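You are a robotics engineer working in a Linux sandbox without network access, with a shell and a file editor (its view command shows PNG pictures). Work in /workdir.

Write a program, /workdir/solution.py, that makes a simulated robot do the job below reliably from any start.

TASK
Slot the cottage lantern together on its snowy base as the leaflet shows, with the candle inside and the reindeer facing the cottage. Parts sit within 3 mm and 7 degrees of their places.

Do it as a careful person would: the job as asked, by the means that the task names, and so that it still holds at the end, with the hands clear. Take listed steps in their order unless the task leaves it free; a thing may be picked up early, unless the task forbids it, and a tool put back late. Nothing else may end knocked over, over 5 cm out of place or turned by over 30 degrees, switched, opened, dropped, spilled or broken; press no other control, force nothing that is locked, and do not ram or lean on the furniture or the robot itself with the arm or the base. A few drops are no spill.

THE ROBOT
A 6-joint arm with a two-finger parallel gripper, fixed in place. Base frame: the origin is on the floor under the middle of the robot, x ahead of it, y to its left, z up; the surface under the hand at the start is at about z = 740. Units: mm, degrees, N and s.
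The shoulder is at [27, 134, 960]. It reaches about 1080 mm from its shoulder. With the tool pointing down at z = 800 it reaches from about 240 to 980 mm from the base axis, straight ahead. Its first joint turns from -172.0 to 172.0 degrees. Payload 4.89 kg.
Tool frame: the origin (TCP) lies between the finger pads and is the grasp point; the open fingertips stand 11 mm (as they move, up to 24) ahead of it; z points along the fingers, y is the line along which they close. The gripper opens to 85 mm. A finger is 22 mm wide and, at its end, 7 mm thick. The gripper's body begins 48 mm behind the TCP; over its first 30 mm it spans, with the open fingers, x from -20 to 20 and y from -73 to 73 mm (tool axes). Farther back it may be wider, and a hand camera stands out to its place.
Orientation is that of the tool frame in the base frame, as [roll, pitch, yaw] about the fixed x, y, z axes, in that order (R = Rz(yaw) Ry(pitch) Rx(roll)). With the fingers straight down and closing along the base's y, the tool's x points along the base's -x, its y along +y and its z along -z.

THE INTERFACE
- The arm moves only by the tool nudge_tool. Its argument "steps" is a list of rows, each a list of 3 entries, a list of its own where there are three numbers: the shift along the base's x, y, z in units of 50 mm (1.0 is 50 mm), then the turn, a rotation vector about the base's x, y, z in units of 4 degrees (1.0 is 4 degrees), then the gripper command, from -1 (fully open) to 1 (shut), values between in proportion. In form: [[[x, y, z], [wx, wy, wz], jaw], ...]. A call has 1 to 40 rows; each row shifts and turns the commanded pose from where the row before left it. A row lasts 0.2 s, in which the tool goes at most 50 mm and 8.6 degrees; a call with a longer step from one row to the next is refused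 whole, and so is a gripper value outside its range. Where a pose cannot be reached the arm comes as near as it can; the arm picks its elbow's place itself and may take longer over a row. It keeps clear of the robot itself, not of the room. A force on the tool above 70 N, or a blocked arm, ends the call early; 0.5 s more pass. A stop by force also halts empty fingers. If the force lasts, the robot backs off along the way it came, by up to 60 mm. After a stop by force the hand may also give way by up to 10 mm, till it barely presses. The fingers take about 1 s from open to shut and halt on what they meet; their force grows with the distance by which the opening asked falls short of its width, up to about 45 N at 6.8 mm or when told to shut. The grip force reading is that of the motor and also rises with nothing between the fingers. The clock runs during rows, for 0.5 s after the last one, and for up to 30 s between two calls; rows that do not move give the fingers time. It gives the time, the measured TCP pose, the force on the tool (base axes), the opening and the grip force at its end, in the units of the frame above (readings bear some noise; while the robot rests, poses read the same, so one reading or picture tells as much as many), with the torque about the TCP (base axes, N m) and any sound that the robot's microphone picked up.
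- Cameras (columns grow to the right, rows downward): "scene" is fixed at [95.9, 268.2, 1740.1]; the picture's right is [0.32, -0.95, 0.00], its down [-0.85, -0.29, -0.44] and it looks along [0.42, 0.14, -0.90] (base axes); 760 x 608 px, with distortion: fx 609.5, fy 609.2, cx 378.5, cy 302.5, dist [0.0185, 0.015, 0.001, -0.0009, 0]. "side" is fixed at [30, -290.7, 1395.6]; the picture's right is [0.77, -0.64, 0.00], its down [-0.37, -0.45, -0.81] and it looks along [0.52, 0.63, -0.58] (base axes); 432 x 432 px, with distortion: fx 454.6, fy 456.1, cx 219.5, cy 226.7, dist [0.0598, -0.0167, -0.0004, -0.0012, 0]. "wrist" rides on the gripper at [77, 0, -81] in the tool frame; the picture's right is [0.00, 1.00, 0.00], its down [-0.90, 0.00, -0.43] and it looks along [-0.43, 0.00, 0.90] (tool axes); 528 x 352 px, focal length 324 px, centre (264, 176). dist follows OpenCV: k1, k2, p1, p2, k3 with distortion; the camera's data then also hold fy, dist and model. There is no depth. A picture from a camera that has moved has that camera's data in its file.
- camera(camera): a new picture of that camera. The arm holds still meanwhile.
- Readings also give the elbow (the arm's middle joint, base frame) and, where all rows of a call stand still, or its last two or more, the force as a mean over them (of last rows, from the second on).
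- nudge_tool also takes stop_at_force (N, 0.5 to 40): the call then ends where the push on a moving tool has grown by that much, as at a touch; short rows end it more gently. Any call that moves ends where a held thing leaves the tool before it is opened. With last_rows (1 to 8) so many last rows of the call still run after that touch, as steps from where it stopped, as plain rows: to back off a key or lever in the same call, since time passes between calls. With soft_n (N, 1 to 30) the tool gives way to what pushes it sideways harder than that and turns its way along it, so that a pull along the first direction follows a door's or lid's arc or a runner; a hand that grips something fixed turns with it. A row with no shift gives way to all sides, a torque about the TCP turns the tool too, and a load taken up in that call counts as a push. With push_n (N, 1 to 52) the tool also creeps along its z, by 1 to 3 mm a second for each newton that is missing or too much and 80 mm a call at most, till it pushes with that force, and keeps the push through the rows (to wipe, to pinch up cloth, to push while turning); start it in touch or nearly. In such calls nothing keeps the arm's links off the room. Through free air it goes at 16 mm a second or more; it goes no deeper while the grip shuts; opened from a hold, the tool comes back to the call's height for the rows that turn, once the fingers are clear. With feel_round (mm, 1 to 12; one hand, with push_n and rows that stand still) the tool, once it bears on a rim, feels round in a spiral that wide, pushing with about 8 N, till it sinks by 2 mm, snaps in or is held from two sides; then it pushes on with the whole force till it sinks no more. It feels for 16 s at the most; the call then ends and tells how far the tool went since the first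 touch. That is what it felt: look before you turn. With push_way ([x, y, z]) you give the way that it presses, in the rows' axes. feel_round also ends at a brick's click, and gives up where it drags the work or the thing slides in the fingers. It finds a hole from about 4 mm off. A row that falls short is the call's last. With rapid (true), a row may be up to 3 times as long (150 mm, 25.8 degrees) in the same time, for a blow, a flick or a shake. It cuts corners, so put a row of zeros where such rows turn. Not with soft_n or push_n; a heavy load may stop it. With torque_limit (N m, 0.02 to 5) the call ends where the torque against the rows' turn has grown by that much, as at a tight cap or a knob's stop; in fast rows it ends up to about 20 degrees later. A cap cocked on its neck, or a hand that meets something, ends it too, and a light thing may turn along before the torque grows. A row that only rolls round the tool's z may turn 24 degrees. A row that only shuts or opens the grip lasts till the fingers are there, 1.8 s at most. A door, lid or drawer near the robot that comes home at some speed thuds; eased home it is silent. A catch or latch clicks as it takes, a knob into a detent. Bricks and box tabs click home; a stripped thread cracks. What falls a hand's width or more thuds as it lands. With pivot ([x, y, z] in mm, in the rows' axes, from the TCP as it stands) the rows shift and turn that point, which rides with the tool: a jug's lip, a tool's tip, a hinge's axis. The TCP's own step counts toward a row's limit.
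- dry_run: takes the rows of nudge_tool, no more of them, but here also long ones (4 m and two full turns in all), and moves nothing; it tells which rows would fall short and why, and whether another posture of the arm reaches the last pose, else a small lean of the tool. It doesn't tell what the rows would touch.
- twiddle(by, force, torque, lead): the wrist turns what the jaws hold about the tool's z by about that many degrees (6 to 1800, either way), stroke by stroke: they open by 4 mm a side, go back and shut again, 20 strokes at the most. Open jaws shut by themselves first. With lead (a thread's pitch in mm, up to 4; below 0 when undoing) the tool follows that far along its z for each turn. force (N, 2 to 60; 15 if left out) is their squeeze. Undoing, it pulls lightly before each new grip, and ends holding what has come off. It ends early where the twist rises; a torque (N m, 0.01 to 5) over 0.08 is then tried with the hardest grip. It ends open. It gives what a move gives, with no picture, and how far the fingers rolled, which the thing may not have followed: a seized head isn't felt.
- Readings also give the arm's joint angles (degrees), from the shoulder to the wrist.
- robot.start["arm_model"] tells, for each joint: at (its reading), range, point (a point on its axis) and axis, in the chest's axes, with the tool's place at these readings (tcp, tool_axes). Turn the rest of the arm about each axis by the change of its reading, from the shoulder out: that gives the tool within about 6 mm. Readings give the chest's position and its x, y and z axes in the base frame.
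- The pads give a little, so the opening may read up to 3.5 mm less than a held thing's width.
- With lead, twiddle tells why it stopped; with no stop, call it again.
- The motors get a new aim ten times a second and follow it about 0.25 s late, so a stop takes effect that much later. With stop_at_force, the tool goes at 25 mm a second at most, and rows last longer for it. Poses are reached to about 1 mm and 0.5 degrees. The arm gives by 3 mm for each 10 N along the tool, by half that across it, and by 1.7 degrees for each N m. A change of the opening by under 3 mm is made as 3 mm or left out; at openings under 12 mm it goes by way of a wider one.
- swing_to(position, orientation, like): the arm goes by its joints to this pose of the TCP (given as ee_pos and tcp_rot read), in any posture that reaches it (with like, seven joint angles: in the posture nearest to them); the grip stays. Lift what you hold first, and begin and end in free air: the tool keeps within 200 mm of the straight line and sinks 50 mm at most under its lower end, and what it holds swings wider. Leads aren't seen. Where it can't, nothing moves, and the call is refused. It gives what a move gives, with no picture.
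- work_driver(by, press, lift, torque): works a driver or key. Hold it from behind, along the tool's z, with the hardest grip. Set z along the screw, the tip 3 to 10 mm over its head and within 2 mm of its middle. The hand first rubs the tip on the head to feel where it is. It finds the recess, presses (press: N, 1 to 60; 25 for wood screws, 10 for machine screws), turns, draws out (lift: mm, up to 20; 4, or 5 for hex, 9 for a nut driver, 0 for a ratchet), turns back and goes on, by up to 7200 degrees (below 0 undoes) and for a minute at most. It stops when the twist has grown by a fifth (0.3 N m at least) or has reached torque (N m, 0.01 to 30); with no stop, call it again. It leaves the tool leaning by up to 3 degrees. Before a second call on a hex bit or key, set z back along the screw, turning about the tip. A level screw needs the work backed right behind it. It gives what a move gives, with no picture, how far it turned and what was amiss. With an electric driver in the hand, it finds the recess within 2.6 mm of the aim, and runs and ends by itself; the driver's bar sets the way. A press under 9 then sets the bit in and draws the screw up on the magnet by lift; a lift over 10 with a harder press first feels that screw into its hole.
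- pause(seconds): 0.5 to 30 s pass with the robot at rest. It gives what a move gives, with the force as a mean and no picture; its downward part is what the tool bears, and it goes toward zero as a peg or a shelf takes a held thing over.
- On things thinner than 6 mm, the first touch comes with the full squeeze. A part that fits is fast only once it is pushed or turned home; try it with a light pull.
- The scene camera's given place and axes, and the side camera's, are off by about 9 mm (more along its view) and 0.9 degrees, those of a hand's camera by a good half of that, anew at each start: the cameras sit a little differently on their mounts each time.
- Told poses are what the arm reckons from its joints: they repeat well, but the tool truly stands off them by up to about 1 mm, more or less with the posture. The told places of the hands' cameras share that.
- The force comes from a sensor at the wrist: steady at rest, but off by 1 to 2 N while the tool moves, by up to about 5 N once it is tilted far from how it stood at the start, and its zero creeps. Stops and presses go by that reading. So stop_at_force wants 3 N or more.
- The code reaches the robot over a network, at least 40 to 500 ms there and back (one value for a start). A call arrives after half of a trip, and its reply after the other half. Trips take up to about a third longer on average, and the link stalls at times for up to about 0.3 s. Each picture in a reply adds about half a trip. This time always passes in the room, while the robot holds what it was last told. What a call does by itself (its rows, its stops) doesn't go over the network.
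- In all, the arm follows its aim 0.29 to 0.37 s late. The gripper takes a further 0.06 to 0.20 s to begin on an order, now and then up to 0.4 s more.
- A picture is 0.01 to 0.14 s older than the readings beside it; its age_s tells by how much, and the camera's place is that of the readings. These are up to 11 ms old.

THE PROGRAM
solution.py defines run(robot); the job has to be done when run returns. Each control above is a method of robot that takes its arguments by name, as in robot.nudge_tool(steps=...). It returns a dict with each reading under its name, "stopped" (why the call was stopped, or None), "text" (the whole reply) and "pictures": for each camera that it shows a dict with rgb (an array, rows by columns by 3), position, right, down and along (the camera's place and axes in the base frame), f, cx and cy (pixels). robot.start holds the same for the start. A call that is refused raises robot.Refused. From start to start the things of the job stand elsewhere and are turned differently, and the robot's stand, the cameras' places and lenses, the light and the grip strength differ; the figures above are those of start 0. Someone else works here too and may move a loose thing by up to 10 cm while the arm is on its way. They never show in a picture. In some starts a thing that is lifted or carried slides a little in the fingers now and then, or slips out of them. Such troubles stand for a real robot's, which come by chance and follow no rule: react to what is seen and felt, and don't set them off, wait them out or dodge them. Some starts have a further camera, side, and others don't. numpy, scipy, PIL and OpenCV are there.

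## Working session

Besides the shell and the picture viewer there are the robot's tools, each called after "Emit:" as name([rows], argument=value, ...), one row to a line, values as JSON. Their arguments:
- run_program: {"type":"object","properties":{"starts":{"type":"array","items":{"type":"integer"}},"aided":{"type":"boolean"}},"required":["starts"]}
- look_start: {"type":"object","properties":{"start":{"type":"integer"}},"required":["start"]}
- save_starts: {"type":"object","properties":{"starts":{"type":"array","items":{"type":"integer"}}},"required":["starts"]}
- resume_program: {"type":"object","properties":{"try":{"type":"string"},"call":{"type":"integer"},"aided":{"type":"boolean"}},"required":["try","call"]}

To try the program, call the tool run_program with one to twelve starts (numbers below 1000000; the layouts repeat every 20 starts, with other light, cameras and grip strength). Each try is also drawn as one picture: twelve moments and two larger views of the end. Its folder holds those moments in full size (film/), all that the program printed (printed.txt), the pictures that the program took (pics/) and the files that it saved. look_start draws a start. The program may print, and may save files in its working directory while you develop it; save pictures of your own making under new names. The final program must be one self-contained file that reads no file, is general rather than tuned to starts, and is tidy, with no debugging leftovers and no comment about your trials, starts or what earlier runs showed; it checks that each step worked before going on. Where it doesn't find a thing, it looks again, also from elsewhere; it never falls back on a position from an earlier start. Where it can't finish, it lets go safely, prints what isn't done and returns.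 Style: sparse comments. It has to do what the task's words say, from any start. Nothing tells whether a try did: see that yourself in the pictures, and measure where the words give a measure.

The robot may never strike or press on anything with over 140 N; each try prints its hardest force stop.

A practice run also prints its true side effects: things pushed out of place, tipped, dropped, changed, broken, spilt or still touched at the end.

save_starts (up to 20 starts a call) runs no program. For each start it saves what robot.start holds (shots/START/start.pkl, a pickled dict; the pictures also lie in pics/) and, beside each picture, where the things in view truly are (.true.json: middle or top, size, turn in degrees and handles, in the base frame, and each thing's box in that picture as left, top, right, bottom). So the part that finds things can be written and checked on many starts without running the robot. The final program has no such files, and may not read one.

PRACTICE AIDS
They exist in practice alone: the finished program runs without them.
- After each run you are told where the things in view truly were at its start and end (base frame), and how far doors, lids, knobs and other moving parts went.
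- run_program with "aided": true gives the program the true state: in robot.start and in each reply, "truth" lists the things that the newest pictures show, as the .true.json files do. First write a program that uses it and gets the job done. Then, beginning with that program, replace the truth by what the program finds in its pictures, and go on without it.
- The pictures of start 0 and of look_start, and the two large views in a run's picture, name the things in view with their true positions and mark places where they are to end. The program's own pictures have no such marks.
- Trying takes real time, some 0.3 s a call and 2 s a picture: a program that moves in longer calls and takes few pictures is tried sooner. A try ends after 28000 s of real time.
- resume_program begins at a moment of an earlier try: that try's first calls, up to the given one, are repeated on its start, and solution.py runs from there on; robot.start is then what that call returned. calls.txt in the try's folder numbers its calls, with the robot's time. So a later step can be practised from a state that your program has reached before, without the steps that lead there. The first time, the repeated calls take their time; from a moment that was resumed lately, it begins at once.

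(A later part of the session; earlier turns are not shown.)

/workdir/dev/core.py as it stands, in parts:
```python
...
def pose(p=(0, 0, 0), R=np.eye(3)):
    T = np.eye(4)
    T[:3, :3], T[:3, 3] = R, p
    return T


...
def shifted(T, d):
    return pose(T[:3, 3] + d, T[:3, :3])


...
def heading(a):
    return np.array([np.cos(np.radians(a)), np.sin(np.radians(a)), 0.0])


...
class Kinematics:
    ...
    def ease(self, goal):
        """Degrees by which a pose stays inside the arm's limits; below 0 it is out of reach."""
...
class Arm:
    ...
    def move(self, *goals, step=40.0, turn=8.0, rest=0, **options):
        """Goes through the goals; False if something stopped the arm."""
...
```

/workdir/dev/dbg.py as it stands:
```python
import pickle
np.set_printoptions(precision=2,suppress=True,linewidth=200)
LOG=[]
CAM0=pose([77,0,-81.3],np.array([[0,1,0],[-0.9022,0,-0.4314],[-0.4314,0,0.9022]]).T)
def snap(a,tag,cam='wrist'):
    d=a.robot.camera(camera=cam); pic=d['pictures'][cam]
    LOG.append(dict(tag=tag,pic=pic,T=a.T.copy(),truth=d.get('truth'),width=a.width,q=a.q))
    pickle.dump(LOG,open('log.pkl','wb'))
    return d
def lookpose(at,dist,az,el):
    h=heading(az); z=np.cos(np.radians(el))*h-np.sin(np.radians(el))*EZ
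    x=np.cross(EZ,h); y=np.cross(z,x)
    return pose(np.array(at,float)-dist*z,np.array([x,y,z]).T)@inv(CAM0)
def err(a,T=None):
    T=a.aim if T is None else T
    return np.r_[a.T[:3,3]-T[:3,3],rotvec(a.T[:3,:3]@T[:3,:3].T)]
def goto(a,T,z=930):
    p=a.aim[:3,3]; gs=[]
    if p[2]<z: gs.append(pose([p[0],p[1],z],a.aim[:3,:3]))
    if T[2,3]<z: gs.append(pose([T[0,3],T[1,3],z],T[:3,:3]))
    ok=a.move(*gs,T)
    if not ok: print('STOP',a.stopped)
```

View /workdir/v/a.jpg

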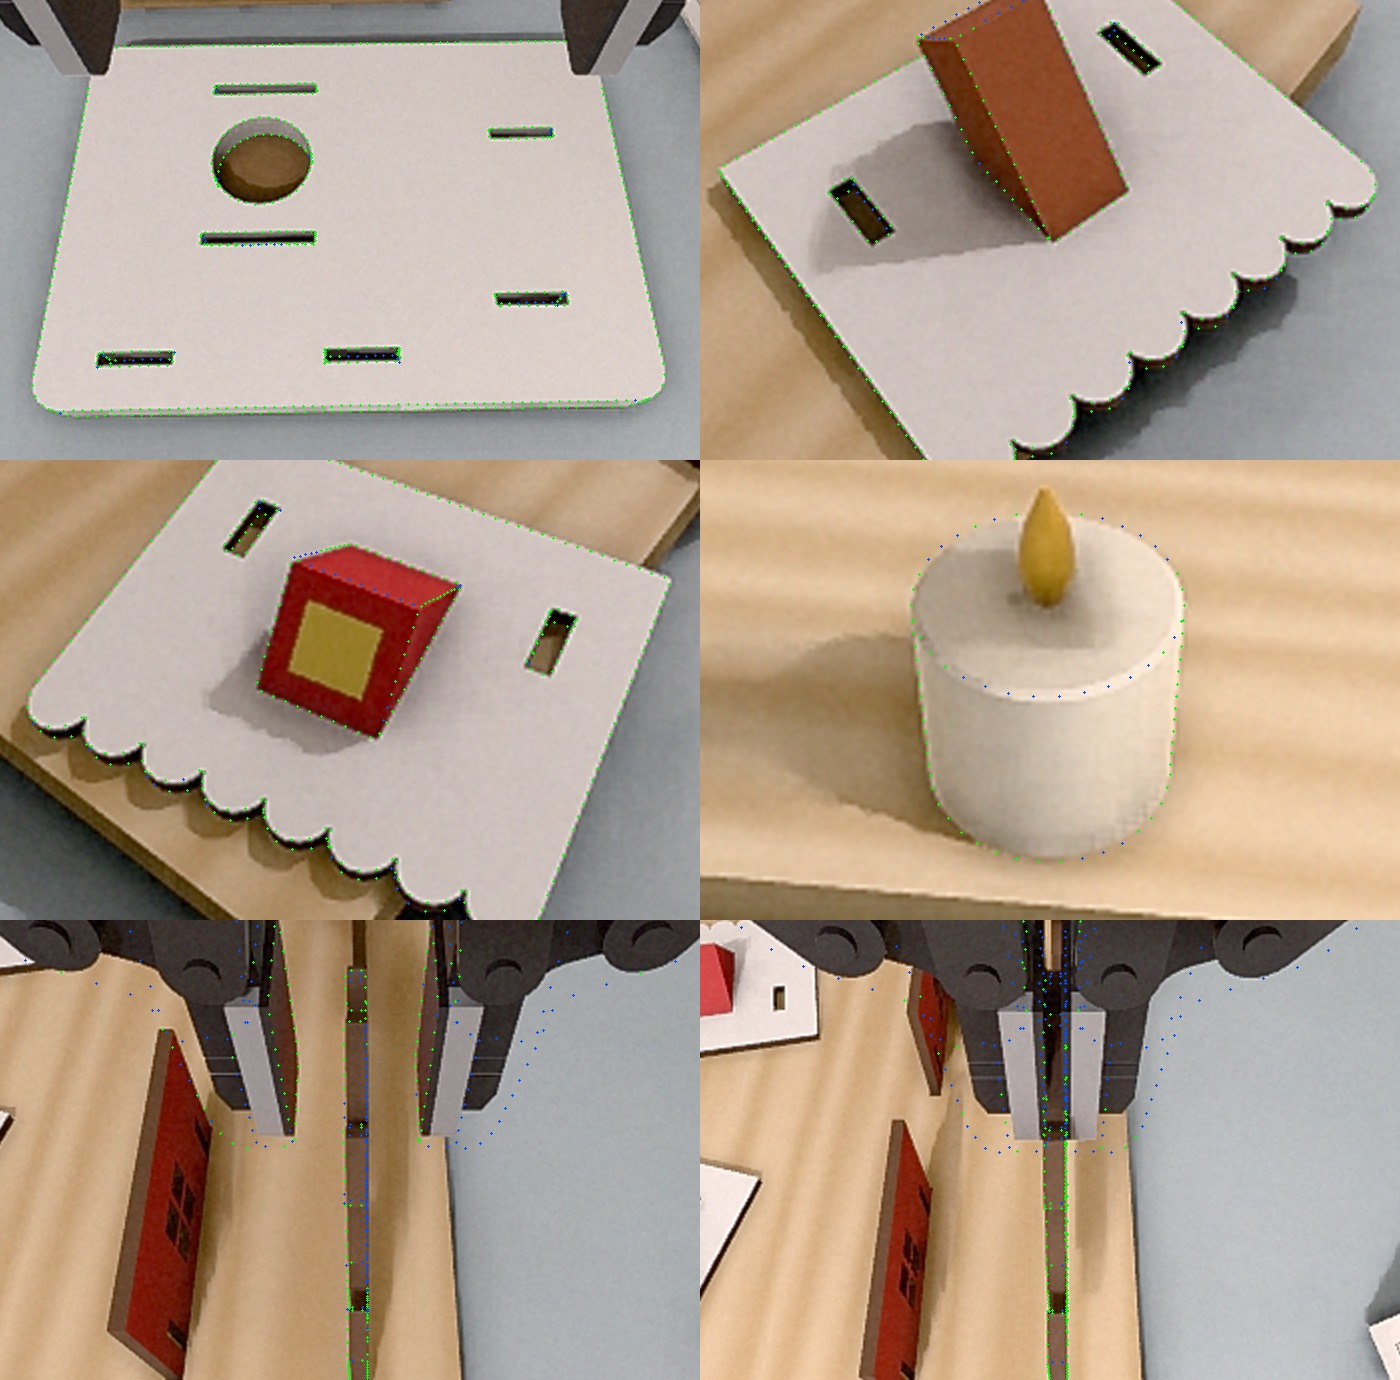

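```bash
cd /workdir && cat > dev/e6.py <<'EOF'
def run(robot):
    a=Arm(robot); truth={}
    def note(d):
        for t in d.get('truth') or []: truth[(t['name'],t['centre'][1]//40 if t['name'] in('side wall','picket fence') else 0)]=t
    note(robot.start)
    a.move(pose([a.T[0,3],a.T[1,3],1070],a.T[:3,:3]))
    def view(tag,at,dist,opts,z=930):
        rad=np.degrees(np.arctan2(at[1],at[0]))
        for az,el in opts:
            T=lookpose(at,dist,rad+az,el)
            if a.kin.ease(T)>0:
                a.aim=a.T.copy(); goto(a,T,z); note(snap(a,tag)); return
        print('no view',tag)
    for r,el,azs in ((470,80,(-5,28,60)),(760,66,(52,31,10,-11))):
        for az in azs: view('survey',heading(az)*r+[0,0,750],460,[(0,el),(0,el-8)])
    get=lambda n:np.array(truth[(n,0)]['centre'])
    B=get('snowy base')+[0,0,8]
    for o in [(0,52),(-90,64),(-45,90),(45,90),(90,64)]: view('base',B,230,[o,(o[0],o[1]-12),(o[0]/2,o[1]-12)],z=0)
    for n in ('chimney roof','dormer roof','battery candle'):
        view(n,get(n),210,[(0,80),(0,65),(0,55)]); view(n,get(n),210,[(50,60),(-50,60),(0,50)])
    for n in ('door gable','window gable','pointed fir half'):
        c=get(n); rad=np.degrees(np.arctan2(c[1],c[0])); az=truth[(n,0)]['yaw']+90-rad
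        view(n,c,230,[(az,42),(az/2,42),(0,42)])
    a.move(shifted(a.aim,[0,0,80]))
    pickle.dump(truth,open('truth.pkl','wb'))
EOF
cat dev/core.py dev/dbg.py dev/e6.py > solution.py
```

```text
(no output)
```

Emit:
run_program(starts=[21,22,23,24,27,29,30,32], aided=true)

```text
start 21: the program ran to its end; ended at 72 s after 44 calls; force stops 0; side effects: none; picture: runs/008_start21/film.png
truly, at the start (base frame, mm): snowy base middle [539.0, 193.0, 748.0], turned -152.0 degrees; battery candle middle [764.0, -147.0, 758.0], turned -89.0 degrees; door gable middle [682.0, 435.0, 796.0], turned -90.0 degrees; window gable middle [682.0, 565.0, 796.0], turned -90.0 degrees; side wall middle [630.0, 565.0, 772.0], turned -90.0 degrees; side wall middle [630.0, 435.0, 772.0], turned -90.0 degrees; dormer roof middle [548.0, 566.0, 766.0], turned -90.0 degrees; chimney roof middle [445.0, 425.0, 766.0], turned 118.0 degrees; tabbed fir half middle [670.0, 18.0, 787.0], turned -90.0 degrees; pointed fir half middle [670.0, -70.0, 789.0], turned -90.0 degrees; reindeer middle [670.0, -155.0, 783.0], turned -90.0 degrees; picket fence middle [600.0, -20.0, 764.0], turned -90.0 degrees; picket fence middle [600.0, -120.0, 764.0], turned -90.0 degrees; garden board middle [600.0, -70.0, 747.0], turned -90.0 degrees; cottage lantern leaflet middle [884.0, 233.0, 873.0], turned -99.0 degrees
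truly, at the end (base frame, mm): snowy base middle [539.0, 193.0, 748.0], turned -152.0 degrees; battery candle middle [764.0, -147.0, 758.0], turned -89.0 degrees; door gable middle [682.0, 435.0, 796.0], turned -90.0 degrees; window gable middle [682.0, 565.0, 796.0], turned -90.0 degrees; side wall middle [630.0, 565.0, 772.0], turned -90.0 degrees; side wall middle [630.0, 435.0, 772.0], turned -90.0 degrees; dormer roof middle [548.0, 566.0, 766.0], turned -90.0 degrees; chimney roof middle [445.0, 425.0, 766.0], turned 118.0 degrees; tabbed fir half middle [670.0, 18.0, 787.0], turned -90.0 degrees; pointed fir half middle [670.0, -70.0, 789.0], turned -90.0 degrees; reindeer middle [670.0, -155.0, 783.0], turned -90.0 degrees; picket fence middle [600.0, -20.0, 764.0], turned -90.0 degrees; picket fence middle [600.0, -120.0, 764.0], turned -90.0 degrees; garden board middle [600.0, -70.0, 747.0], turned -90.0 degrees; cottage lantern leaflet middle [884.0, 233.0, 873.0], turned -99.0 degrees

start 22: the program ran to its end; ended at 74 s after 44 calls; force stops 0; side effects: none; picture: runs/008_start22/film.png
truly, at the start (base frame, mm): snowy base middle [570.0, 295.0, 748.0], turned -9.0 degrees; battery candle middle [711.0, -37.0, 758.0], turned -100.0 degrees; door gable middle [634.0, 585.0, 796.0], turned -79.0 degrees; window gable middle [610.0, 713.0, 796.0], turned -79.0 degrees; side wall middle [559.0, 703.0, 772.0], turned -79.0 degrees; side wall middle [582.0, 576.0, 772.0], turned -79.0 degrees; dormer roof middle [442.0, 703.0, 766.0], turned 83.0 degrees; chimney roof middle [413.0, 547.0, 766.0], turned -4.0 degrees; tabbed fir half middle [630.0, 96.0, 787.0], turned -94.0 degrees; pointed fir half middle [624.0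, 8.0, 789.0], turned -94.0 degrees; reindeer middle [618.0, -77.0, 783.0], turned -94.0 degrees; picket fence middle [558.0, 63.0, 764.0], turned -94.0 degrees; picket fence middle [551.0, -37.0, 764.0], turned -94.0 degrees; garden board middle [554.0, 13.0, 747.0], turned -94.0 degrees
truly, at the end (base frame, mm): snowy base middle [570.0, 295.0, 748.0], turned -9.0 degrees; battery candle middle [711.0, -37.0, 758.0], turned -100.0 degrees; door gable middle [634.0, 585.0, 796.0], turned -79.0 degrees; window gable middle [610.0, 713.0, 796.0], turned -79.0 degrees; side wall middle [559.0, 703.0, 772.0], turned -79.0 degrees; side wall middle [582.0, 576.0, 772.0], turned -79.0 degrees; dormer roof middle [442.0, 703.0, 766.0], turned 83.0 degrees; chimney roof middle [413.0, 547.0, 766.0], turned -4.0 degrees; tabbed fir half middle [630.0, 96.0, 787.0], turned -94.0 degrees; pointed fir half middle [624.0, 8.0, 789.0], turned -94.0 degrees; reindeer middle [618.0, -77.0, 783.0], turned -94.0 degrees; picket fence middle [558.0, 63.0, 764.0], turned -94.0 degrees; picket fence middle [551.0, -37.0, 764.0], turned -94.0 degrees; garden board middle [554.0, 13.0, 747.0], turned -94.0 degrees

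start 23: the program ran to its end; ended at 67 s after 44 calls; force stops 0; side effects: none; picture: runs/008_start23/film.png
truly, at the start (base frame, mm): snowy base middle [661.0, 195.0, 748.0], turned -60.0 degrees; battery candle middle [511.0, -101.0, 766.0], turned 15.0 degrees; door gable middle [732.0, 435.0, 796.0], turned -90.0 degrees; window gable middle [732.0, 565.0, 796.0], turned -90.0 degrees; side wall middle [680.0, 565.0, 772.0], turned -90.0 degrees; side wall middle [680.0, 435.0, 772.0], turned -90.0 degrees; dormer roof middle [603.0, 600.0, 766.0], turned -145.0 degrees; chimney roof middle [501.0, 431.0, 766.0], turned 31.0 degrees; tabbed fir half middle [755.0, 2.0, 787.0], turned -89.0 degrees; pointed fir half middle [756.0, -86.0, 789.0], turned -89.0 degrees; reindeer middle [758.0, -171.0, 783.0], turned -89.0 degrees; picket fence middle [686.0, -37.0, 764.0], turned -89.0 degrees; picket fence middle [687.0, -137.0, 764.0], turned -89.0 degrees; garden board middle [686.0, -87.0, 747.0], turned -89.0 degrees
truly, at the end (base frame, mm): snowy base middle [661.0, 195.0, 748.0], turned -60.0 degrees; battery candle middle [511.0, -101.0, 766.0], turned 15.0 degrees; door gable middle [732.0, 435.0, 796.0], turned -90.0 degrees; window gable middle [732.0, 565.0, 796.0], turned -90.0 degrees; side wall middle [680.0, 565.0, 772.0], turned -90.0 degrees; side wall middle [680.0, 435.0, 772.0], turned -90.0 degrees; dormer roof middle [603.0, 600.0, 766.0], turned -145.0 degrees; chimney roof middle [501.0, 431.0, 766.0], turned 31.0 degrees; tabbed fir half middle [755.0, 2.0, 787.0], turned -89.0 degrees; pointed fir half middle [756.0, -86.0, 789.0], turned -89.0 degrees; reindeer middle [758.0, -171.0, 783.0],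 turned -89.0 degrees; picket fence middle [686.0, -37.0, 764.0], turned -89.0 degrees; picket fence middle [687.0, -137.0, 764.0], turned -89.0 degrees; garden board middle [686.0, -87.0, 747.0], turned -89.0 degrees; cottage lantern leaflet middle [964.0, 195.0, 873.0], turned -86.0 degrees

start 24: the program ran to its end; ended at 74 s after 44 calls; force stops 0; side effects: none; picture: runs/008_start24/film.png
truly, at the start (base frame, mm): snowy base middle [435.0, 373.0, 748.0], turned -30.0 degrees; battery candle middle [363.0, 55.0, 766.0], turned 172.0 degrees; door gable middle [574.0, 641.0, 796.0], turned -82.0 degrees; window gable middle [556.0, 770.0, 796.0], turned -82.0 degrees; side wall middle [504.0, 763.0, 772.0], turned -82.0 degrees; side wall middle [522.0, 634.0, 772.0], turned -82.0 degrees; dormer roof middle [396.0, 730.0, 766.0], turned -91.0 degrees; chimney roof middle [395.0, 591.0, 772.0], turned -150.0 degrees; tabbed fir half middle [595.0, 181.0, 787.0], turned -91.0 degrees; pointed fir half middle [594.0, 93.0, 789.0], turned -91.0 degrees; reindeer middle [592.0, 8.0, 783.0], turned -91.0 degrees; picket fence middle [525.0, 145.0, 764.0], turned -91.0 degrees; picket fence middle [523.0, 45.0, 764.0], turned -91.0 degrees
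truly, at the end (base frame, mm): snowy base middle [435.0, 373.0, 748.0], turned -30.0 degrees; battery candle middle [363.0, 55.0, 766.0], turned 172.0 degrees; door gable middle [574.0, 641.0, 796.0], turned -82.0 degrees; window gable middle [556.0, 770.0, 796.0], turned -82.0 degrees; side wall middle [504.0, 763.0, 772.0], turned -82.0 degrees; side wall middle [522.0, 634.0, 772.0], turned -82.0 degrees; dormer roof middle [396.0, 730.0, 766.0], turned -91.0 degrees; chimney roof middle [395.0, 591.0, 772.0], turned -150.0 degrees; tabbed fir half middle [595.0, 181.0, 787.0], turned -91.0 degrees; pointed fir half middle [594.0, 93.0, 789.0], turned -91.0 degrees; reindeer middle [592.0, 8.0, 783.0], turned -91.0 degrees; picket fence middle [525.0, 145.0, 764.0], turned -91.0 degrees; picket fence middle [523.0, 45.0, 764.0], turned -91.0 degrees; garden board middle [524.0, 95.0, 747.0], turned -91.0 degrees; cottage lantern leaflet middle [765.0, 341.0, 873.0], turned -91.0 degrees

start 27: the program ran to its end; ended at 70 s after 44 calls; force stops 0; side effects: none; picture: runs/008_start27/film.png
truly, at the start (base frame, mm): snowy base middle [625.0, 182.0, 748.0], turned 156.0 degrees; battery candle middle [860.0, -172.0, 758.0], turned 92.0 degrees; door gable middle [782.0, 492.0, 796.0], turned -82.0 degrees; window gable middle [764.0, 620.0, 796.0], turned -82.0 degrees; side wall middle [712.0, 613.0, 772.0], turned -82.0 degrees; side wall middle [730.0, 484.0, 772.0], turned -82.0 degrees; dormer roof middle [603.0, 583.0, 766.0], turned -126.0 degrees; chimney roof middle [649.0, 472.0, 772.0], turned -82.0 degrees; tabbed fir half middle [760.0, -3.0, 787.0], turned -88.0 degrees; pointed fir half middle [762.0, -91.0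, 789.0], turned -88.0 degrees; reindeer middle [764.0, -176.0, 783.0], turned -88.0 degrees; picket fence middle [691.0, -43.0, 764.0], turned -88.0 degrees; picket fence middle [693.0, -143.0, 764.0], turned -88.0 degrees; garden board middle [692.0, -93.0, 747.0], turned -88.0 degrees
truly, at the end (base frame, mm): snowy base middle [625.0, 182.0, 748.0], turned 156.0 degrees; battery candle middle [860.0, -172.0, 758.0], turned 92.0 degrees; door gable middle [782.0, 492.0, 796.0], turned -82.0 degrees; window gable middle [764.0, 620.0, 796.0], turned -82.0 degrees; side wall middle [712.0, 613.0, 772.0], turned -82.0 degrees; side wall middle [730.0, 484.0, 772.0], turned -82.0 degrees; dormer roof middle [603.0, 583.0, 766.0], turned -126.0 degrees; chimney roof middle [649.0, 472.0, 772.0], turned -82.0 degrees; tabbed fir half middle [760.0, -3.0, 787.0], turned -88.0 degrees; pointed fir half middle [762.0, -91.0, 789.0], turned -88.0 degrees; reindeer middle [764.0, -176.0, 783.0], turned -88.0 degrees; picket fence middle [691.0, -43.0, 764.0], turned -88.0 degrees; picket fence middle [693.0, -143.0, 764.0], turned -88.0 degrees; garden board middle [692.0, -93.0, 747.0], turned -88.0 degrees

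start 29: the program ran to its end; ended at 66 s after 44 calls; force stops 0; side effects: none; picture: runs/008_start29/film.png
truly, at the start (base frame, mm): snowy base middle [463.0, 347.0, 748.0], turned -81.0 degrees; battery candle middle [507.0, 20.0, 781.0], turned -85.0 degrees; door gable middle [636.0, 594.0, 796.0], turned -88.0 degrees; window gable middle [632.0, 724.0, 796.0], turned -88.0 degrees; side wall middle [580.0, 723.0, 772.0], turned -88.0 degrees; side wall middle [584.0, 593.0, 772.0], turned -88.0 degrees; dormer roof middle [462.0, 752.0, 766.0], turned -139.0 degrees; chimney roof middle [400.0, 585.0, 765.0], turned -5.0 degrees; tabbed fir half middle [648.0, 140.0, 787.0], turned -95.0 degrees; pointed fir half middle [641.0, 52.0, 789.0], turned -95.0 degrees; reindeer middle [635.0, -33.0, 783.0], turned -95.0 degrees; picket fence middle [576.0, 108.0, 764.0], turned -95.0 degrees; picket fence middle [568.0, 8.0, 764.0], turned -95.0 degrees; garden board middle [572.0, 58.0, 747.0], turned -95.0 degrees
truly, at the end (base frame, mm): snowy base middle [463.0, 347.0, 748.0], turned -81.0 degrees; battery candle middle [507.0, 20.0, 781.0], turned -85.0 degrees; door gable middle [636.0, 594.0, 796.0], turned -88.0 degrees; window gable middle [632.0, 724.0, 796.0], turned -88.0 degrees; side wall middle [580.0, 723.0, 772.0], turned -88.0 degrees; side wall middle [584.0, 593.0, 772.0], turned -88.0 degrees; dormer roof middle [462.0, 752.0, 766.0], turned -139.0 degrees; chimney roof middle [400.0, 585.0, 765.0], turned -5.0 degrees; tabbed fir half middle [648.0, 140.0, 787.0], turned -95.0 degrees; pointed fir half middle [641.0, 52.0, 789.0], turned -95.0 degrees; reindeer middle [635.0, -33.0, 783.0], turned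 -95.0 degrees; picket fence middle [576.0, 108.0, 764.0], turned -95.0 degrees; picket fence middle [568.0, 8.0, 764.0], turned -95.0 degrees; garden board middle [572.0, 58.0, 747.0], turned -95.0 degrees

start 30: the program ran to its end; ended at 73 s after 44 calls; force stops 0; side effects: none; picture: runs/008_start30/film.png
truly, at the start (base frame, mm): snowy base middle [539.0, 266.0, 748.0], turned 45.0 degrees; battery candle middle [647.0, -125.0, 781.0], turned 154.0 degrees; door gable middle [632.0, 485.0, 796.0], turned -90.0 degrees; window gable middle [632.0, 615.0, 796.0], turned -90.0 degrees; side wall middle [580.0, 615.0, 772.0], turned -90.0 degrees; side wall middle [580.0, 485.0, 772.0], turned -90.0 degrees; dormer roof middle [486.0, 650.0, 766.0], turned 18.0 degrees; chimney roof middle [395.0, 470.0, 757.0], turned -177.0 degrees; tabbed fir half middle [608.0, 64.0, 787.0], turned -90.0 degrees; pointed fir half middle [608.0, -24.0, 789.0], turned -90.0 degrees; reindeer middle [608.0, -109.0, 783.0], turned -90.0 degrees; picket fence middle [538.0, 26.0, 764.0], turned -90.0 degrees; picket fence middle [538.0, -74.0, 764.0], turned -90.0 degrees; garden board middle [538.0, -24.0, 747.0], turned -90.0 degrees
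truly, at the end (base frame, mm): snowy base middle [539.0, 266.0, 748.0], turned 45.0 degrees; battery candle middle [647.0, -125.0, 781.0], turned 154.0 degrees; door gable middle [632.0, 485.0, 796.0], turned -90.0 degrees; window gable middle [632.0, 615.0, 796.0], turned -90.0 degrees; side wall middle [580.0, 615.0, 772.0], turned -90.0 degrees; side wall middle [580.0, 485.0, 772.0], turned -90.0 degrees; dormer roof middle [486.0, 650.0, 766.0], turned 18.0 degrees; chimney roof middle [395.0, 470.0, 757.0], turned -177.0 degrees; tabbed fir half middle [608.0, 64.0, 787.0], turned -90.0 degrees; pointed fir half middle [608.0, -24.0, 789.0], turned -90.0 degrees; reindeer middle [608.0, -109.0, 783.0], turned -90.0 degrees; picket fence middle [538.0, 26.0, 764.0], turned -90.0 degrees; picket fence middle [538.0, -74.0, 764.0], turned -90.0 degrees; garden board middle [538.0, -24.0, 747.0], turned -90.0 degrees

start 32: the program ran to its end; ended at 69 s after 44 calls; force stops 0; side effects: none; picture: runs/008_start32/film.png
truly, at the start (base frame, mm): snowy base middle [497.0, 295.0, 748.0], turned 25.0 degrees; battery candle middle [441.0, -52.0, 781.0], turned -167.0 degrees; door gable middle [582.0, 535.0, 796.0], turned -90.0 degrees; window gable middle [582.0, 665.0, 796.0], turned -90.0 degrees; side wall middle [530.0, 665.0, 772.0], turned -90.0 degrees; side wall middle [530.0, 535.0, 772.0], turned -90.0 degrees; dormer roof middle [356.0, 672.0, 761.0], turned 51.0 degrees; chimney roof middle [405.0, 513.0, 772.0], turned -165.0 degrees; tabbed fir half middle [610.0, 89.0, 787.0], turned -102.0 degrees; pointed fir half middle [592.0, 3.0, 789.0], turned -102.0 degrees; reindeer middle [575.0, -80.0, 783.0],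 turned -102.0 degrees; picket fence middle [534.0, 66.0, 764.0], turned -102.0 degrees; picket fence middle [514.0, -32.0, 764.0], turned -102.0 degrees; garden board middle [524.0, 17.0, 747.0], turned -102.0 degrees; cottage lantern leaflet middle [804.0, 247.0, 873.0], turned -96.0 degrees
truly, at the end (base frame, mm): snowy base middle [497.0, 295.0, 748.0], turned 25.0 degrees; battery candle middle [441.0, -52.0, 781.0], turned -167.0 degrees; door gable middle [582.0, 535.0, 796.0], turned -90.0 degrees; window gable middle [582.0, 665.0, 796.0], turned -90.0 degrees; side wall middle [530.0, 665.0, 772.0], turned -90.0 degrees; side wall middle [530.0, 535.0, 772.0], turned -90.0 degrees; dormer roof middle [356.0, 672.0, 761.0], turned 51.0 degrees; chimney roof middle [405.0, 513.0, 772.0], turned -165.0 degrees; tabbed fir half middle [610.0, 89.0, 787.0], turned -102.0 degrees; pointed fir half middle [592.0, 3.0, 789.0], turned -102.0 degrees; reindeer middle [575.0, -80.0, 783.0], turned -102.0 degrees; picket fence middle [534.0, 66.0, 764.0], turned -102.0 degrees; picket fence middle [514.0, -32.0, 764.0], turned -102.0 degrees; garden board middle [524.0, 17.0, 747.0], turned -102.0 degrees; cottage lantern leaflet middle [804.0, 247.0, 873.0], turned -96.0 degrees
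```

```bash
ls /workdir/runs
```

```text
002_start1
003_start0
004_start0
005_start0
006_start0
006_start1
007_start0
008_start21
008_start22
008_start23
008_start24
008_start27
008_start29
008_start30
008_start32
```

```bash
cd /workdir && ls dev runs && cat dev/core.py
```

```text
dev:
an1.py
an2.py
an3.py
an4.py
an5.py
core.py
dbg.py
e1.py
e2.py
e3.py
e4.py
e5.py
e6.py
env.py
grid.py
lib0.py
mount0.pkl
roofs0.pkl
shapes.py
t1.py
vision.py

runs:
002_start1
003_start0
004_start0
005_start0
006_start0
006_start1
007_start0
008_start21
008_start22
008_start23
008_start24
008_start27
008_start29
008_start30
008_start32
import functools

import numpy as np
import cv2
from scipy import ndimage, optimize
from scipy.spatial.transform import Rotation

EX, EY, EZ = np.eye(3)
DOWN = np.diag([-1.0, 1.0, -1.0])


# ---------------------------------------------------------------- geometry

def unit(v):
    v = np.asarray(v, float)
    return v / np.linalg.norm(v, axis=-1, keepdims=True)


def rot(w):
    """Rotation matrix of a rotation vector in degrees."""
    return cv2.Rodrigues(np.radians(np.asarray(w, float)))[0]


def rotvec(R):
    return np.degrees(Rotation.from_matrix(R[:3, :3]).as_rotvec())


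def pose(p=(0, 0, 0), R=np.eye(3)):
    T = np.eye(4)
    T[:3, :3], T[:3, 3] = R, p
    return T


def inv(T):
    return pose(-T[:3, :3].T @ T[:3, 3], T[:3, :3].T)


def apply(T, P):
    return np.asarray(P, float) @ T[:3, :3].T + T[:3, 3]


def shifted(T, d):
    return pose(T[:3, 3] + d, T[:3, :3])


def twist(x):
    return pose(x[:3], rot(x[3:6]))


def heading(a):
    return np.array([np.cos(np.radians(a)), np.sin(np.radians(a)), 0.0])


def yaw_of(T):
    return np.degrees(np.arctan2(T[1, 0], T[0, 0]))


def wrap(a):
    return (a + 180.0) % 360.0 - 180.0


def swing_of(z, start=-EZ):
    """Shortest rotation vector from start to the direction z."""
    axis = np.cross(start, z)
    s = np.linalg.norm(axis)
    return axis / max(s, 1e-9) * np.degrees(np.arctan2(s, start @ z))


# ---------------------------------------------------------------- the arm

class Kinematics:
    def __init__(self, start):
        m = start["arm_model"]
        self.joints = [i for i, a in enumerate(m["axis"]) if np.linalg.norm(a) > 0.5]
        chest = pose(start["chest position"], np.array(start["chest axes"], float).T)
        self.zero = np.array(m["at"], float)[self.joints]
        self.range = np.array(m["range"], float)[self.joints]
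        self.points = apply(chest, np.array(m["point"], float)[self.joints])
        self.axes = unit(np.array(m["axis"], float)[self.joints]) @ chest[:3, :3].T
        self.tool = chest @ pose(m["tcp"], np.array(m["tool_axes"], float).T)

    def forward(self, q):
        T, points, axes = np.eye(4), [], []
        for p, a, d in zip(self.points, self.axes, q - self.zero):
            points.append(apply(T, p))
            axes.append(T[:3, :3] @ a)
            R = rot(a * d)
            T = T @ pose(p - R @ p, R)
        return T @ self.tool, np.array(points), np.array(axes)

    def solve(self, goal):
        """Joint angles for a tool pose in the elbow-up posture, or None."""
        q = self.zero.copy()
        reach = goal[:3, 3] - self.points[0]
        home = self.tool[:3, 3] - self.points[0]
        q[0] += wrap(np.degrees(np.arctan2(reach[1], reach[0]) - np.arctan2(home[1], home[0])))
        q[5] += wrap(q[0] - self.zero[0] - spin_of(goal) + spin_of(self.tool))
        for _ in range(40):
            T, points, axes = self.forward(q)
            e = np.r_[goal[:3, 3] - T[:3, 3], 4 * rotvec(goal[:3, :3] @ T[:3, :3].T)]
            if np.abs(e).max() < 0.3:
                q[5] = wrap(q[5])
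                return q
            J = np.r_[np.radians(np.cross(axes, T[:3, 3] - points)).T, 4 * axes.T]
            step = np.linalg.solve(J.T @ J + 0.02 * np.eye(6), J.T @ e)
            q = q + step * min(1.0, 20.0 / np.abs(step).max())
            q[2] = max(q[2], 3.0)
        return None

    def ease(self, goal):
        """Degrees by which a pose stays inside the arm's limits; below 0 it is out of reach."""
        q = self.solve(goal)
        if q is None:
            return -99.0
        room = np.minimum(q - self.range[:, 0], self.range[:, 1] - q)
        return min(room.min() - 4, q[2] - 18, q[4] - 25, 155 - q[4])


def spin_of(T):
    return yaw_of(rot(-swing_of(T[:3, 2])) @ T[:3, :3] @ DOWN)


class Arm:
    def __init__(self, robot):
        self.robot = robot
        self.kin = Kinematics(robot.start)
        self.jaw = -1.0
        self.read(robot.start)
        self.aim = self.T.copy()

    def read(self, reply):
        self.reply = reply
        R = Rotation.from_euler("xyz", reply["tcp_rot"], degrees=True).as_matrix()
        self.T = pose(reply["ee_pos"], R)
        self.q = np.array(reply["joint angles"], float)[self.kin.joints]
        self.force = np.array(reply["force"], float)
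        self.width = float(reply["width"])
        self.stopped = reply["stopped"]
        return reply

    def rows(self, goals, step, turn):
        """Rows along straight legs; the hand spins the way that its last joint allows."""
        rows, T, q = [], self.aim, self.q
        for goal in goals:
            spin = wrap(spin_of(goal) - spin_of(T))
            end = self.kin.solve(goal) if abs(spin) > 3 else None
            if end is not None:
                needed = (end[0] - q[0]) - (end[5] - q[5])
                spin += 360 * round((needed - spin) / 360)
                q = end
            s0, s1 = swing_of(T[:3, 2]), swing_of(goal[:3, 2])
            shift = goal[:3, 3] - T[:3, 3]
            n = int(np.ceil(max(1, np.linalg.norm(shift) / step,
                                (abs(spin) + np.linalg.norm(s1 - s0)) / turn)))
            R, spin0 = T[:3, :3], spin_of(T)
            for k in np.arange(1, n + 1) / n:
                nxt = rot(s0 + k * (s1 - s0)) @ rot(EZ * (spin0 + k * spin)) @ DOWN
                rows.append([(shift / n / 50).tolist(), (rotvec(nxt @ R.T) / 4).tolist(), self.jaw])
                R = nxt
            T = goal
        return rows

    def move(self, *goals, step=40.0, turn=8.0, rest=0, **options):
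        """Goes through the goals; False if something stopped the arm."""
        rows = self.rows(goals, step, turn) + [[[0, 0, 0], [0, 0, 0], self.jaw]] * rest
        for i in range(0, len(rows), 40):
            self.read(self.robot.nudge_tool(steps=rows[i:i + 40], **options))
            if self.stopped:
                self.aim = self.T.copy()
                return False
        self.aim = goals[-1].copy()
        return True

    def grip(self, opening):
        self.jaw = float(np.clip(1 - opening / 42.5, -1, 1))
        self.read(self.robot.nudge_tool(steps=[[[0, 0, 0], [0, 0, 0], self.jaw]]))
        return self.width
```

```bash
cd /workdir && cat dev/shapes.py
```

```text
# ---------------------------------------------------------------- shapes

def box(x, y, w, h):
    return [(x - w / 2, y - h / 2), (x + w / 2, y - h / 2), (x + w / 2, y + h / 2), (x - w / 2, y + h / 2)]


def arc(x, y, r, a=0, b=345, step=15):
    return [tuple(np.array([x, y]) + r * heading(t)[:2]) for t in np.arange(a, b + 1, step)]


def mirrored(half):
    return half + [(-x, y) for x, y in half[::-1] if x != 0]


def panes(y, size):
    d = size / 2 + 1
    return [box(i * d, y + j * d, size, size) for i in (-1, 1) for j in (-1, 1)]


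class Solid:
    """A prism: an outline and its holes in the frame's xy plane, drawn from z = lo to hi."""

    def __init__(self, loops, lo, hi, frame=np.eye(4), spacing=2.5, cell=0.25):
        self.lo, self.hi, self.frame, self.cell, self.spacing = lo, hi, frame, cell, spacing
        self.loops = [np.array(loop, float) for loop in loops]
        for i, loop in enumerate(self.loops):
            if (cv2.contourArea(loop.astype(np.float32), True) > 0) != (i == 0):
                self.loops[i] = loop[::-1]
        self.low, self.high = np.r_[self.loops[0].min(0), lo], np.r_[self.loops[0].max(0), hi]
        self.corner = self.low[:2] - 12
        mask = np.zeros(np.ceil((self.high[:2] + 12 - self.corner) / cell).astype(int)[::-1], np.uint8)
        cv2.fillPoly(mask, [np.round((l - self.corner) / cell * 16).astype(np.int32) for l in self.loops], 1, shift=4)
        inside, outside = (cv2.distanceTransform(m, cv2.DIST_L2, 5) for m in (mask, 1 - mask))
        self.field = (outside - np.maximum(inside - 1, 0)) * cell

    def distance(self, Q):
        """Signed distance of points given in the solid's frame."""
        at = (Q[..., :2] - self.corner) / self.cell
        held = np.clip(at, 0, np.array(self.field.shape[::-1]) - 1)
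        i = (held + 0.5).astype(int)
        flat = self.field[i[..., 1], i[..., 0]] + np.abs(at - held).max(-1) * self.cell
        return np.maximum(flat, np.maximum(self.lo - Q[..., 2], Q[..., 2] - self.hi))

    def hides(self, eye, Q):
        ray = Q - eye
        ray[np.abs(ray) < 1e-6] = 1e-6
        a, b = (self.low - eye) / ray, (self.high - eye) / ray
        t0, t1 = np.maximum(np.minimum(a, b).max(1), 0), np.minimum(np.maximum(a, b).min(1), 1)
        hit = t1 > t0
        if hit.any():
            t = t0[hit, None] + (t1 - t0)[hit, None] * np.linspace(0, 1, 40)
            hit[hit] = (self.distance(eye + t[..., None] * ray[hit, None]) < -0.3).any(1)
        return hit

    def edges(self):
        """Points on the edges, as rows: place, direction, both faces' normals, rounded or not."""
        out = []
        for loop in self.loops:
            loop = np.c_[loop, np.zeros(len(loop))]
            sides = np.roll(loop, -1, 0) - loop
            normals = np.cross(unit(sides), EZ)
            for i, (p, side, n) in enumerate(zip(loop, sides, normals)):
                length = np.linalg.norm(side)
                count = max(1, round(length / self.spacing)) if length > 1.4 else 0
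                for k in range(count):
                    for z, up in ((self.lo, -EZ), (self.hi, EZ)):
                        out.append(np.r_[p + side * (k + 0.5) / count + z * EZ, side / length, n, up, 0])
                count = max(2, round((self.hi - self.lo) / self.spacing))
                for k in range(count):
                    z = self.lo + (self.hi - self.lo) * (k + 0.5) / count
                    out.append(np.r_[p + z * EZ, EZ, n, normals[i - 1], n @ normals[i - 1] > 0.85])
        out = np.array(out)
        out[:, :3] = apply(self.frame, out[:, :3])
        for k in (3, 6, 9):
            out[:, k:k + 3] = out[:, k:k + 3] @ self.frame[:3, :3].T
        return out


class Shape:
    def __init__(self, *solids, plain=()):
        """Plain solids take up room, but their edges are not looked for."""
        self.solids = solids + tuple(plain)
        self.edges = np.vstack([s.edges() for s in solids])
        self.points = np.vstack([s.edges() for s in self.solids])[:, :3]
        self.middle = (self.points.min(0) + self.points.max(0)) / 2
        self.radius = np.linalg.norm(self.points - self.middle, axis=1).max()

    def distance(self, T, P):
        return np.min([s.distance(apply(inv(T @ s.frame), P)) for s in self.solids], axis=0)


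# Plates: x along the plate, z up from the shoulder that stands on the base.
UPRIGHT = pose(R=rot(EX * 90))
TAB = 11.0
PITCH = 40.0


def plate(loops, tab=0):
    parts = [Solid(loops, -2, 2, UPRIGHT)]
    if tab:
        half = [(tab / 2 - 1.2, -TAB), (tab / 2, 1.2 - TAB), (tab / 2, 0)]
        parts.append(Solid([mirrored(half)], -2, 2, UPRIGHT))
    return Shape(*parts)


GABLE = mirrored([(50, 0), (50, 51.6), (41.8, 58.5), (40.3, 56), (40.3, 30), (35.7, 30), (35.7, 56),
                  (34.2, 58.8), (34.2, 64.9), (24.5, 73), (28.2, 77.5), (28.1, 79.2), (19.2, 86.6),
                  (17.5, 86.5), (13.8, 82), (0, 93.6)])
STAR = [tuple(np.array([0, 66]) + (7.5, 3.5)[k % 2] * heading(90 + 36 * k)[:2]) for k in range(10)]
BOUGHS = [(28, 0), (28, 6), (16, 30), (23, 30), (11, 55), (17, 55)]
PICKETS = [(x + dx, y) for x in (20, 10, 0, -10, -20)
           for dx, y in ((3.5, 20), (3.5, 24), (0, 29.3), (-3.5, 24), (-3.5, 20))][1:-1]
DEER = [(-20, 0), (20, 0), (20, 4.2), (17.2, 4.2), (15.6, 23.9), (17, 27.5), (16.4, 30.9), (21.4, 35.2),
        (20.2, 37.6), (14.2, 33.5), (8.4, 35.1), (-7.4, 35.2), (-11.6, 48.9), (-8.4, 55.9), (-1.3, 62.3),
        (-2.6, 64.2), (-5.4, 63.1), (-6.7, 66.6), (-8.9, 66.2), (-8.3, 60.4), (-10.7, 58.3), (-15.2, 63.2),
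        (-17, 61.8), (-12.5, 55), (-14.6, 50.2), (-24, 46.8), (-26.1, 44.5), (-26.1, 42.1), (-24.1, 40),
        (-17.8, 40.4), (-14.6, 29), (-14.3, 23.1), (-15.2, 4.2), (-20, 4.2)]

DOOR_GABLE = plate([GABLE, [(-12, 5), (12, 5)] + arc(0, 35, 12, 0, 180), STAR], 40)
WINDOW_GABLE = plate([GABLE, arc(0, 68, 6, 0, 340, 20)] + panes(36, 11), 40)
WALL = plate([mirrored([(29.7, 30), (29.7, 2.5), (28.2, 0)][::-1]
                       + [(34.3, 30), (34.3, 2.5), (35.8, 0), (42, 0), (42, 58.6)])] + panes(31.5, 10))
TABBED_FIR = plate([mirrored(BOUGHS + [(7.6, 76), (3.8, 76), (2.3, 73.5), (2.3, 42)])], 24)
POINTED_FIR = plate([mirrored([(2.3, 42), (2.3, 2.5), (3.8, 0)] + BOUGHS + [(0, 92)])])
REINDEER = plate([DEER, [(-10.4, 4.2), (12.7, 4.2), (11, 21), (-9.7, 21.2)]], 24)
FENCE = plate([[(-23.5, 0), (23.5, 0)] + PICKETS] + [box(x, 11.2, 3, 10) for x in (-15, -5, 5, 15)], 24)

# Roofs: origin in the middle of the top face, x toward the scalloped eave.
SHEET = [[(-40, 48), (-40, -48)] + [p for y in range(-42, 43, 12) for p in arc(34, y, 6, -90, 60, 30)] + [(34, 48)],
         box(-16, 32, 15, 5), box(-16, -32, 15, 5)]
CHIMNEY_ROOF = Shape(Solid(SHEET, -4, 0), Solid([[(11, 0), (-15, 31), (-28.8, 19.4), (-12.5, 0)]], -9, 9, UPRIGHT))
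DORMER_ROOF = Shape(Solid(SHEET, -4, 0), Solid([[(17, 0), (1, 19), (-21, 0)]], -12, 12, UPRIGHT))

# The candle's origin is under its foot; those of the base and the boards are in the middle of their tops.
CANDLE = Shape(Solid([arc(0, 0, 18, 0, 350, 10)], 0, 34), plain=[Solid([arc(0, 0, 3, 0, 300, 60)], 34, 52)])
SLOTS = {"door": (-32, -14, 40.6), "window": (-32, 50, 40.6), "fir": (67, 28, 24.6),
         "deer": (62, -38, 24.6), "left": (-70, -56, 24.6), "right": (4, -56, 24.6)}
HOUSE = np.array([-32.0, 18.0, 0.0])
RIM = [p for k, (x, y) in enumerate(((92, 62), (-92, 62), (-92, -62), (92, -62)))
       for p in arc(x, y, 10, 90 * k, 90 * k + 90, 22.5)]
BASE = Shape(Solid([RIM, arc(*HOUSE[:2], 18.7, 0, 350, 10)] + [box(x, y, n, 4.6) for x, y, n in SLOTS.values()],
                   -12, 0, spacing=3), plain=[Solid([RIM], -16, -12, spacing=12, cell=1)])
BOARD = Shape(Solid([box(0, 0, 270, 220)], -15, 0, spacing=7, cell=1))


@functools.lru_cache(None)
def hand_shape(opening):
    """The gripper with its linkage, palm, wrist and camera, in the tool frame."""
    w = opening / 2
    a = np.arccos((w - 5.5) / 57.5) - np.arctan2(44, 37)
    tip = 37 * np.sin(a) + 44 * np.cos(a) - 33
    knee = np.array([30.6 + 31.7 * np.cos(a - 0.12), -83.6 + 31.7 * np.sin(a - 0.12)])
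    pad = [(w, tip), (w + 7.5, tip), (w + 7.5, tip - 38), (w, tip - 38)]
    back = [(w + 7, tip - 1), (w + 11, tip - 1), (w + 14, tip - 8), (w + 17, tip - 40), (w + 33, tip - 48),
            knee + (7, 0), knee + (0, -10), (20, -85), (8, -78), (w + 2, tip - 46), (w + 7, tip - 38)]
    link = [(w + 2, tip - 41), (w + 13, tip - 39), (24, -72), (8, -80)]
    solids = []
    for side in (1, -1):
        frame = pose(R=np.array([EY * side, EZ, EX * side]).T)
        solids += [Solid([outline], -half, half, frame, 4, 0.5) for outline, half in ((pad, 11), (back, 12), (link, 19))]
    body = [Solid([arc(0, 0, r, 0, 345)], lo, hi, spacing=10, cell=2) for r, lo, hi in ((40, -150, -66), (55, -290, -150))]
    lens = Solid([[(30, -92), (62, -88), (101, -67), (113, -92), (75, -118), (30, -112)]], -26, 26, UPRIGHT, 6, 1)
    hand = Shape(*solids, plain=body + [lens])
    hand.solids = tuple(solids)
    return hand
```

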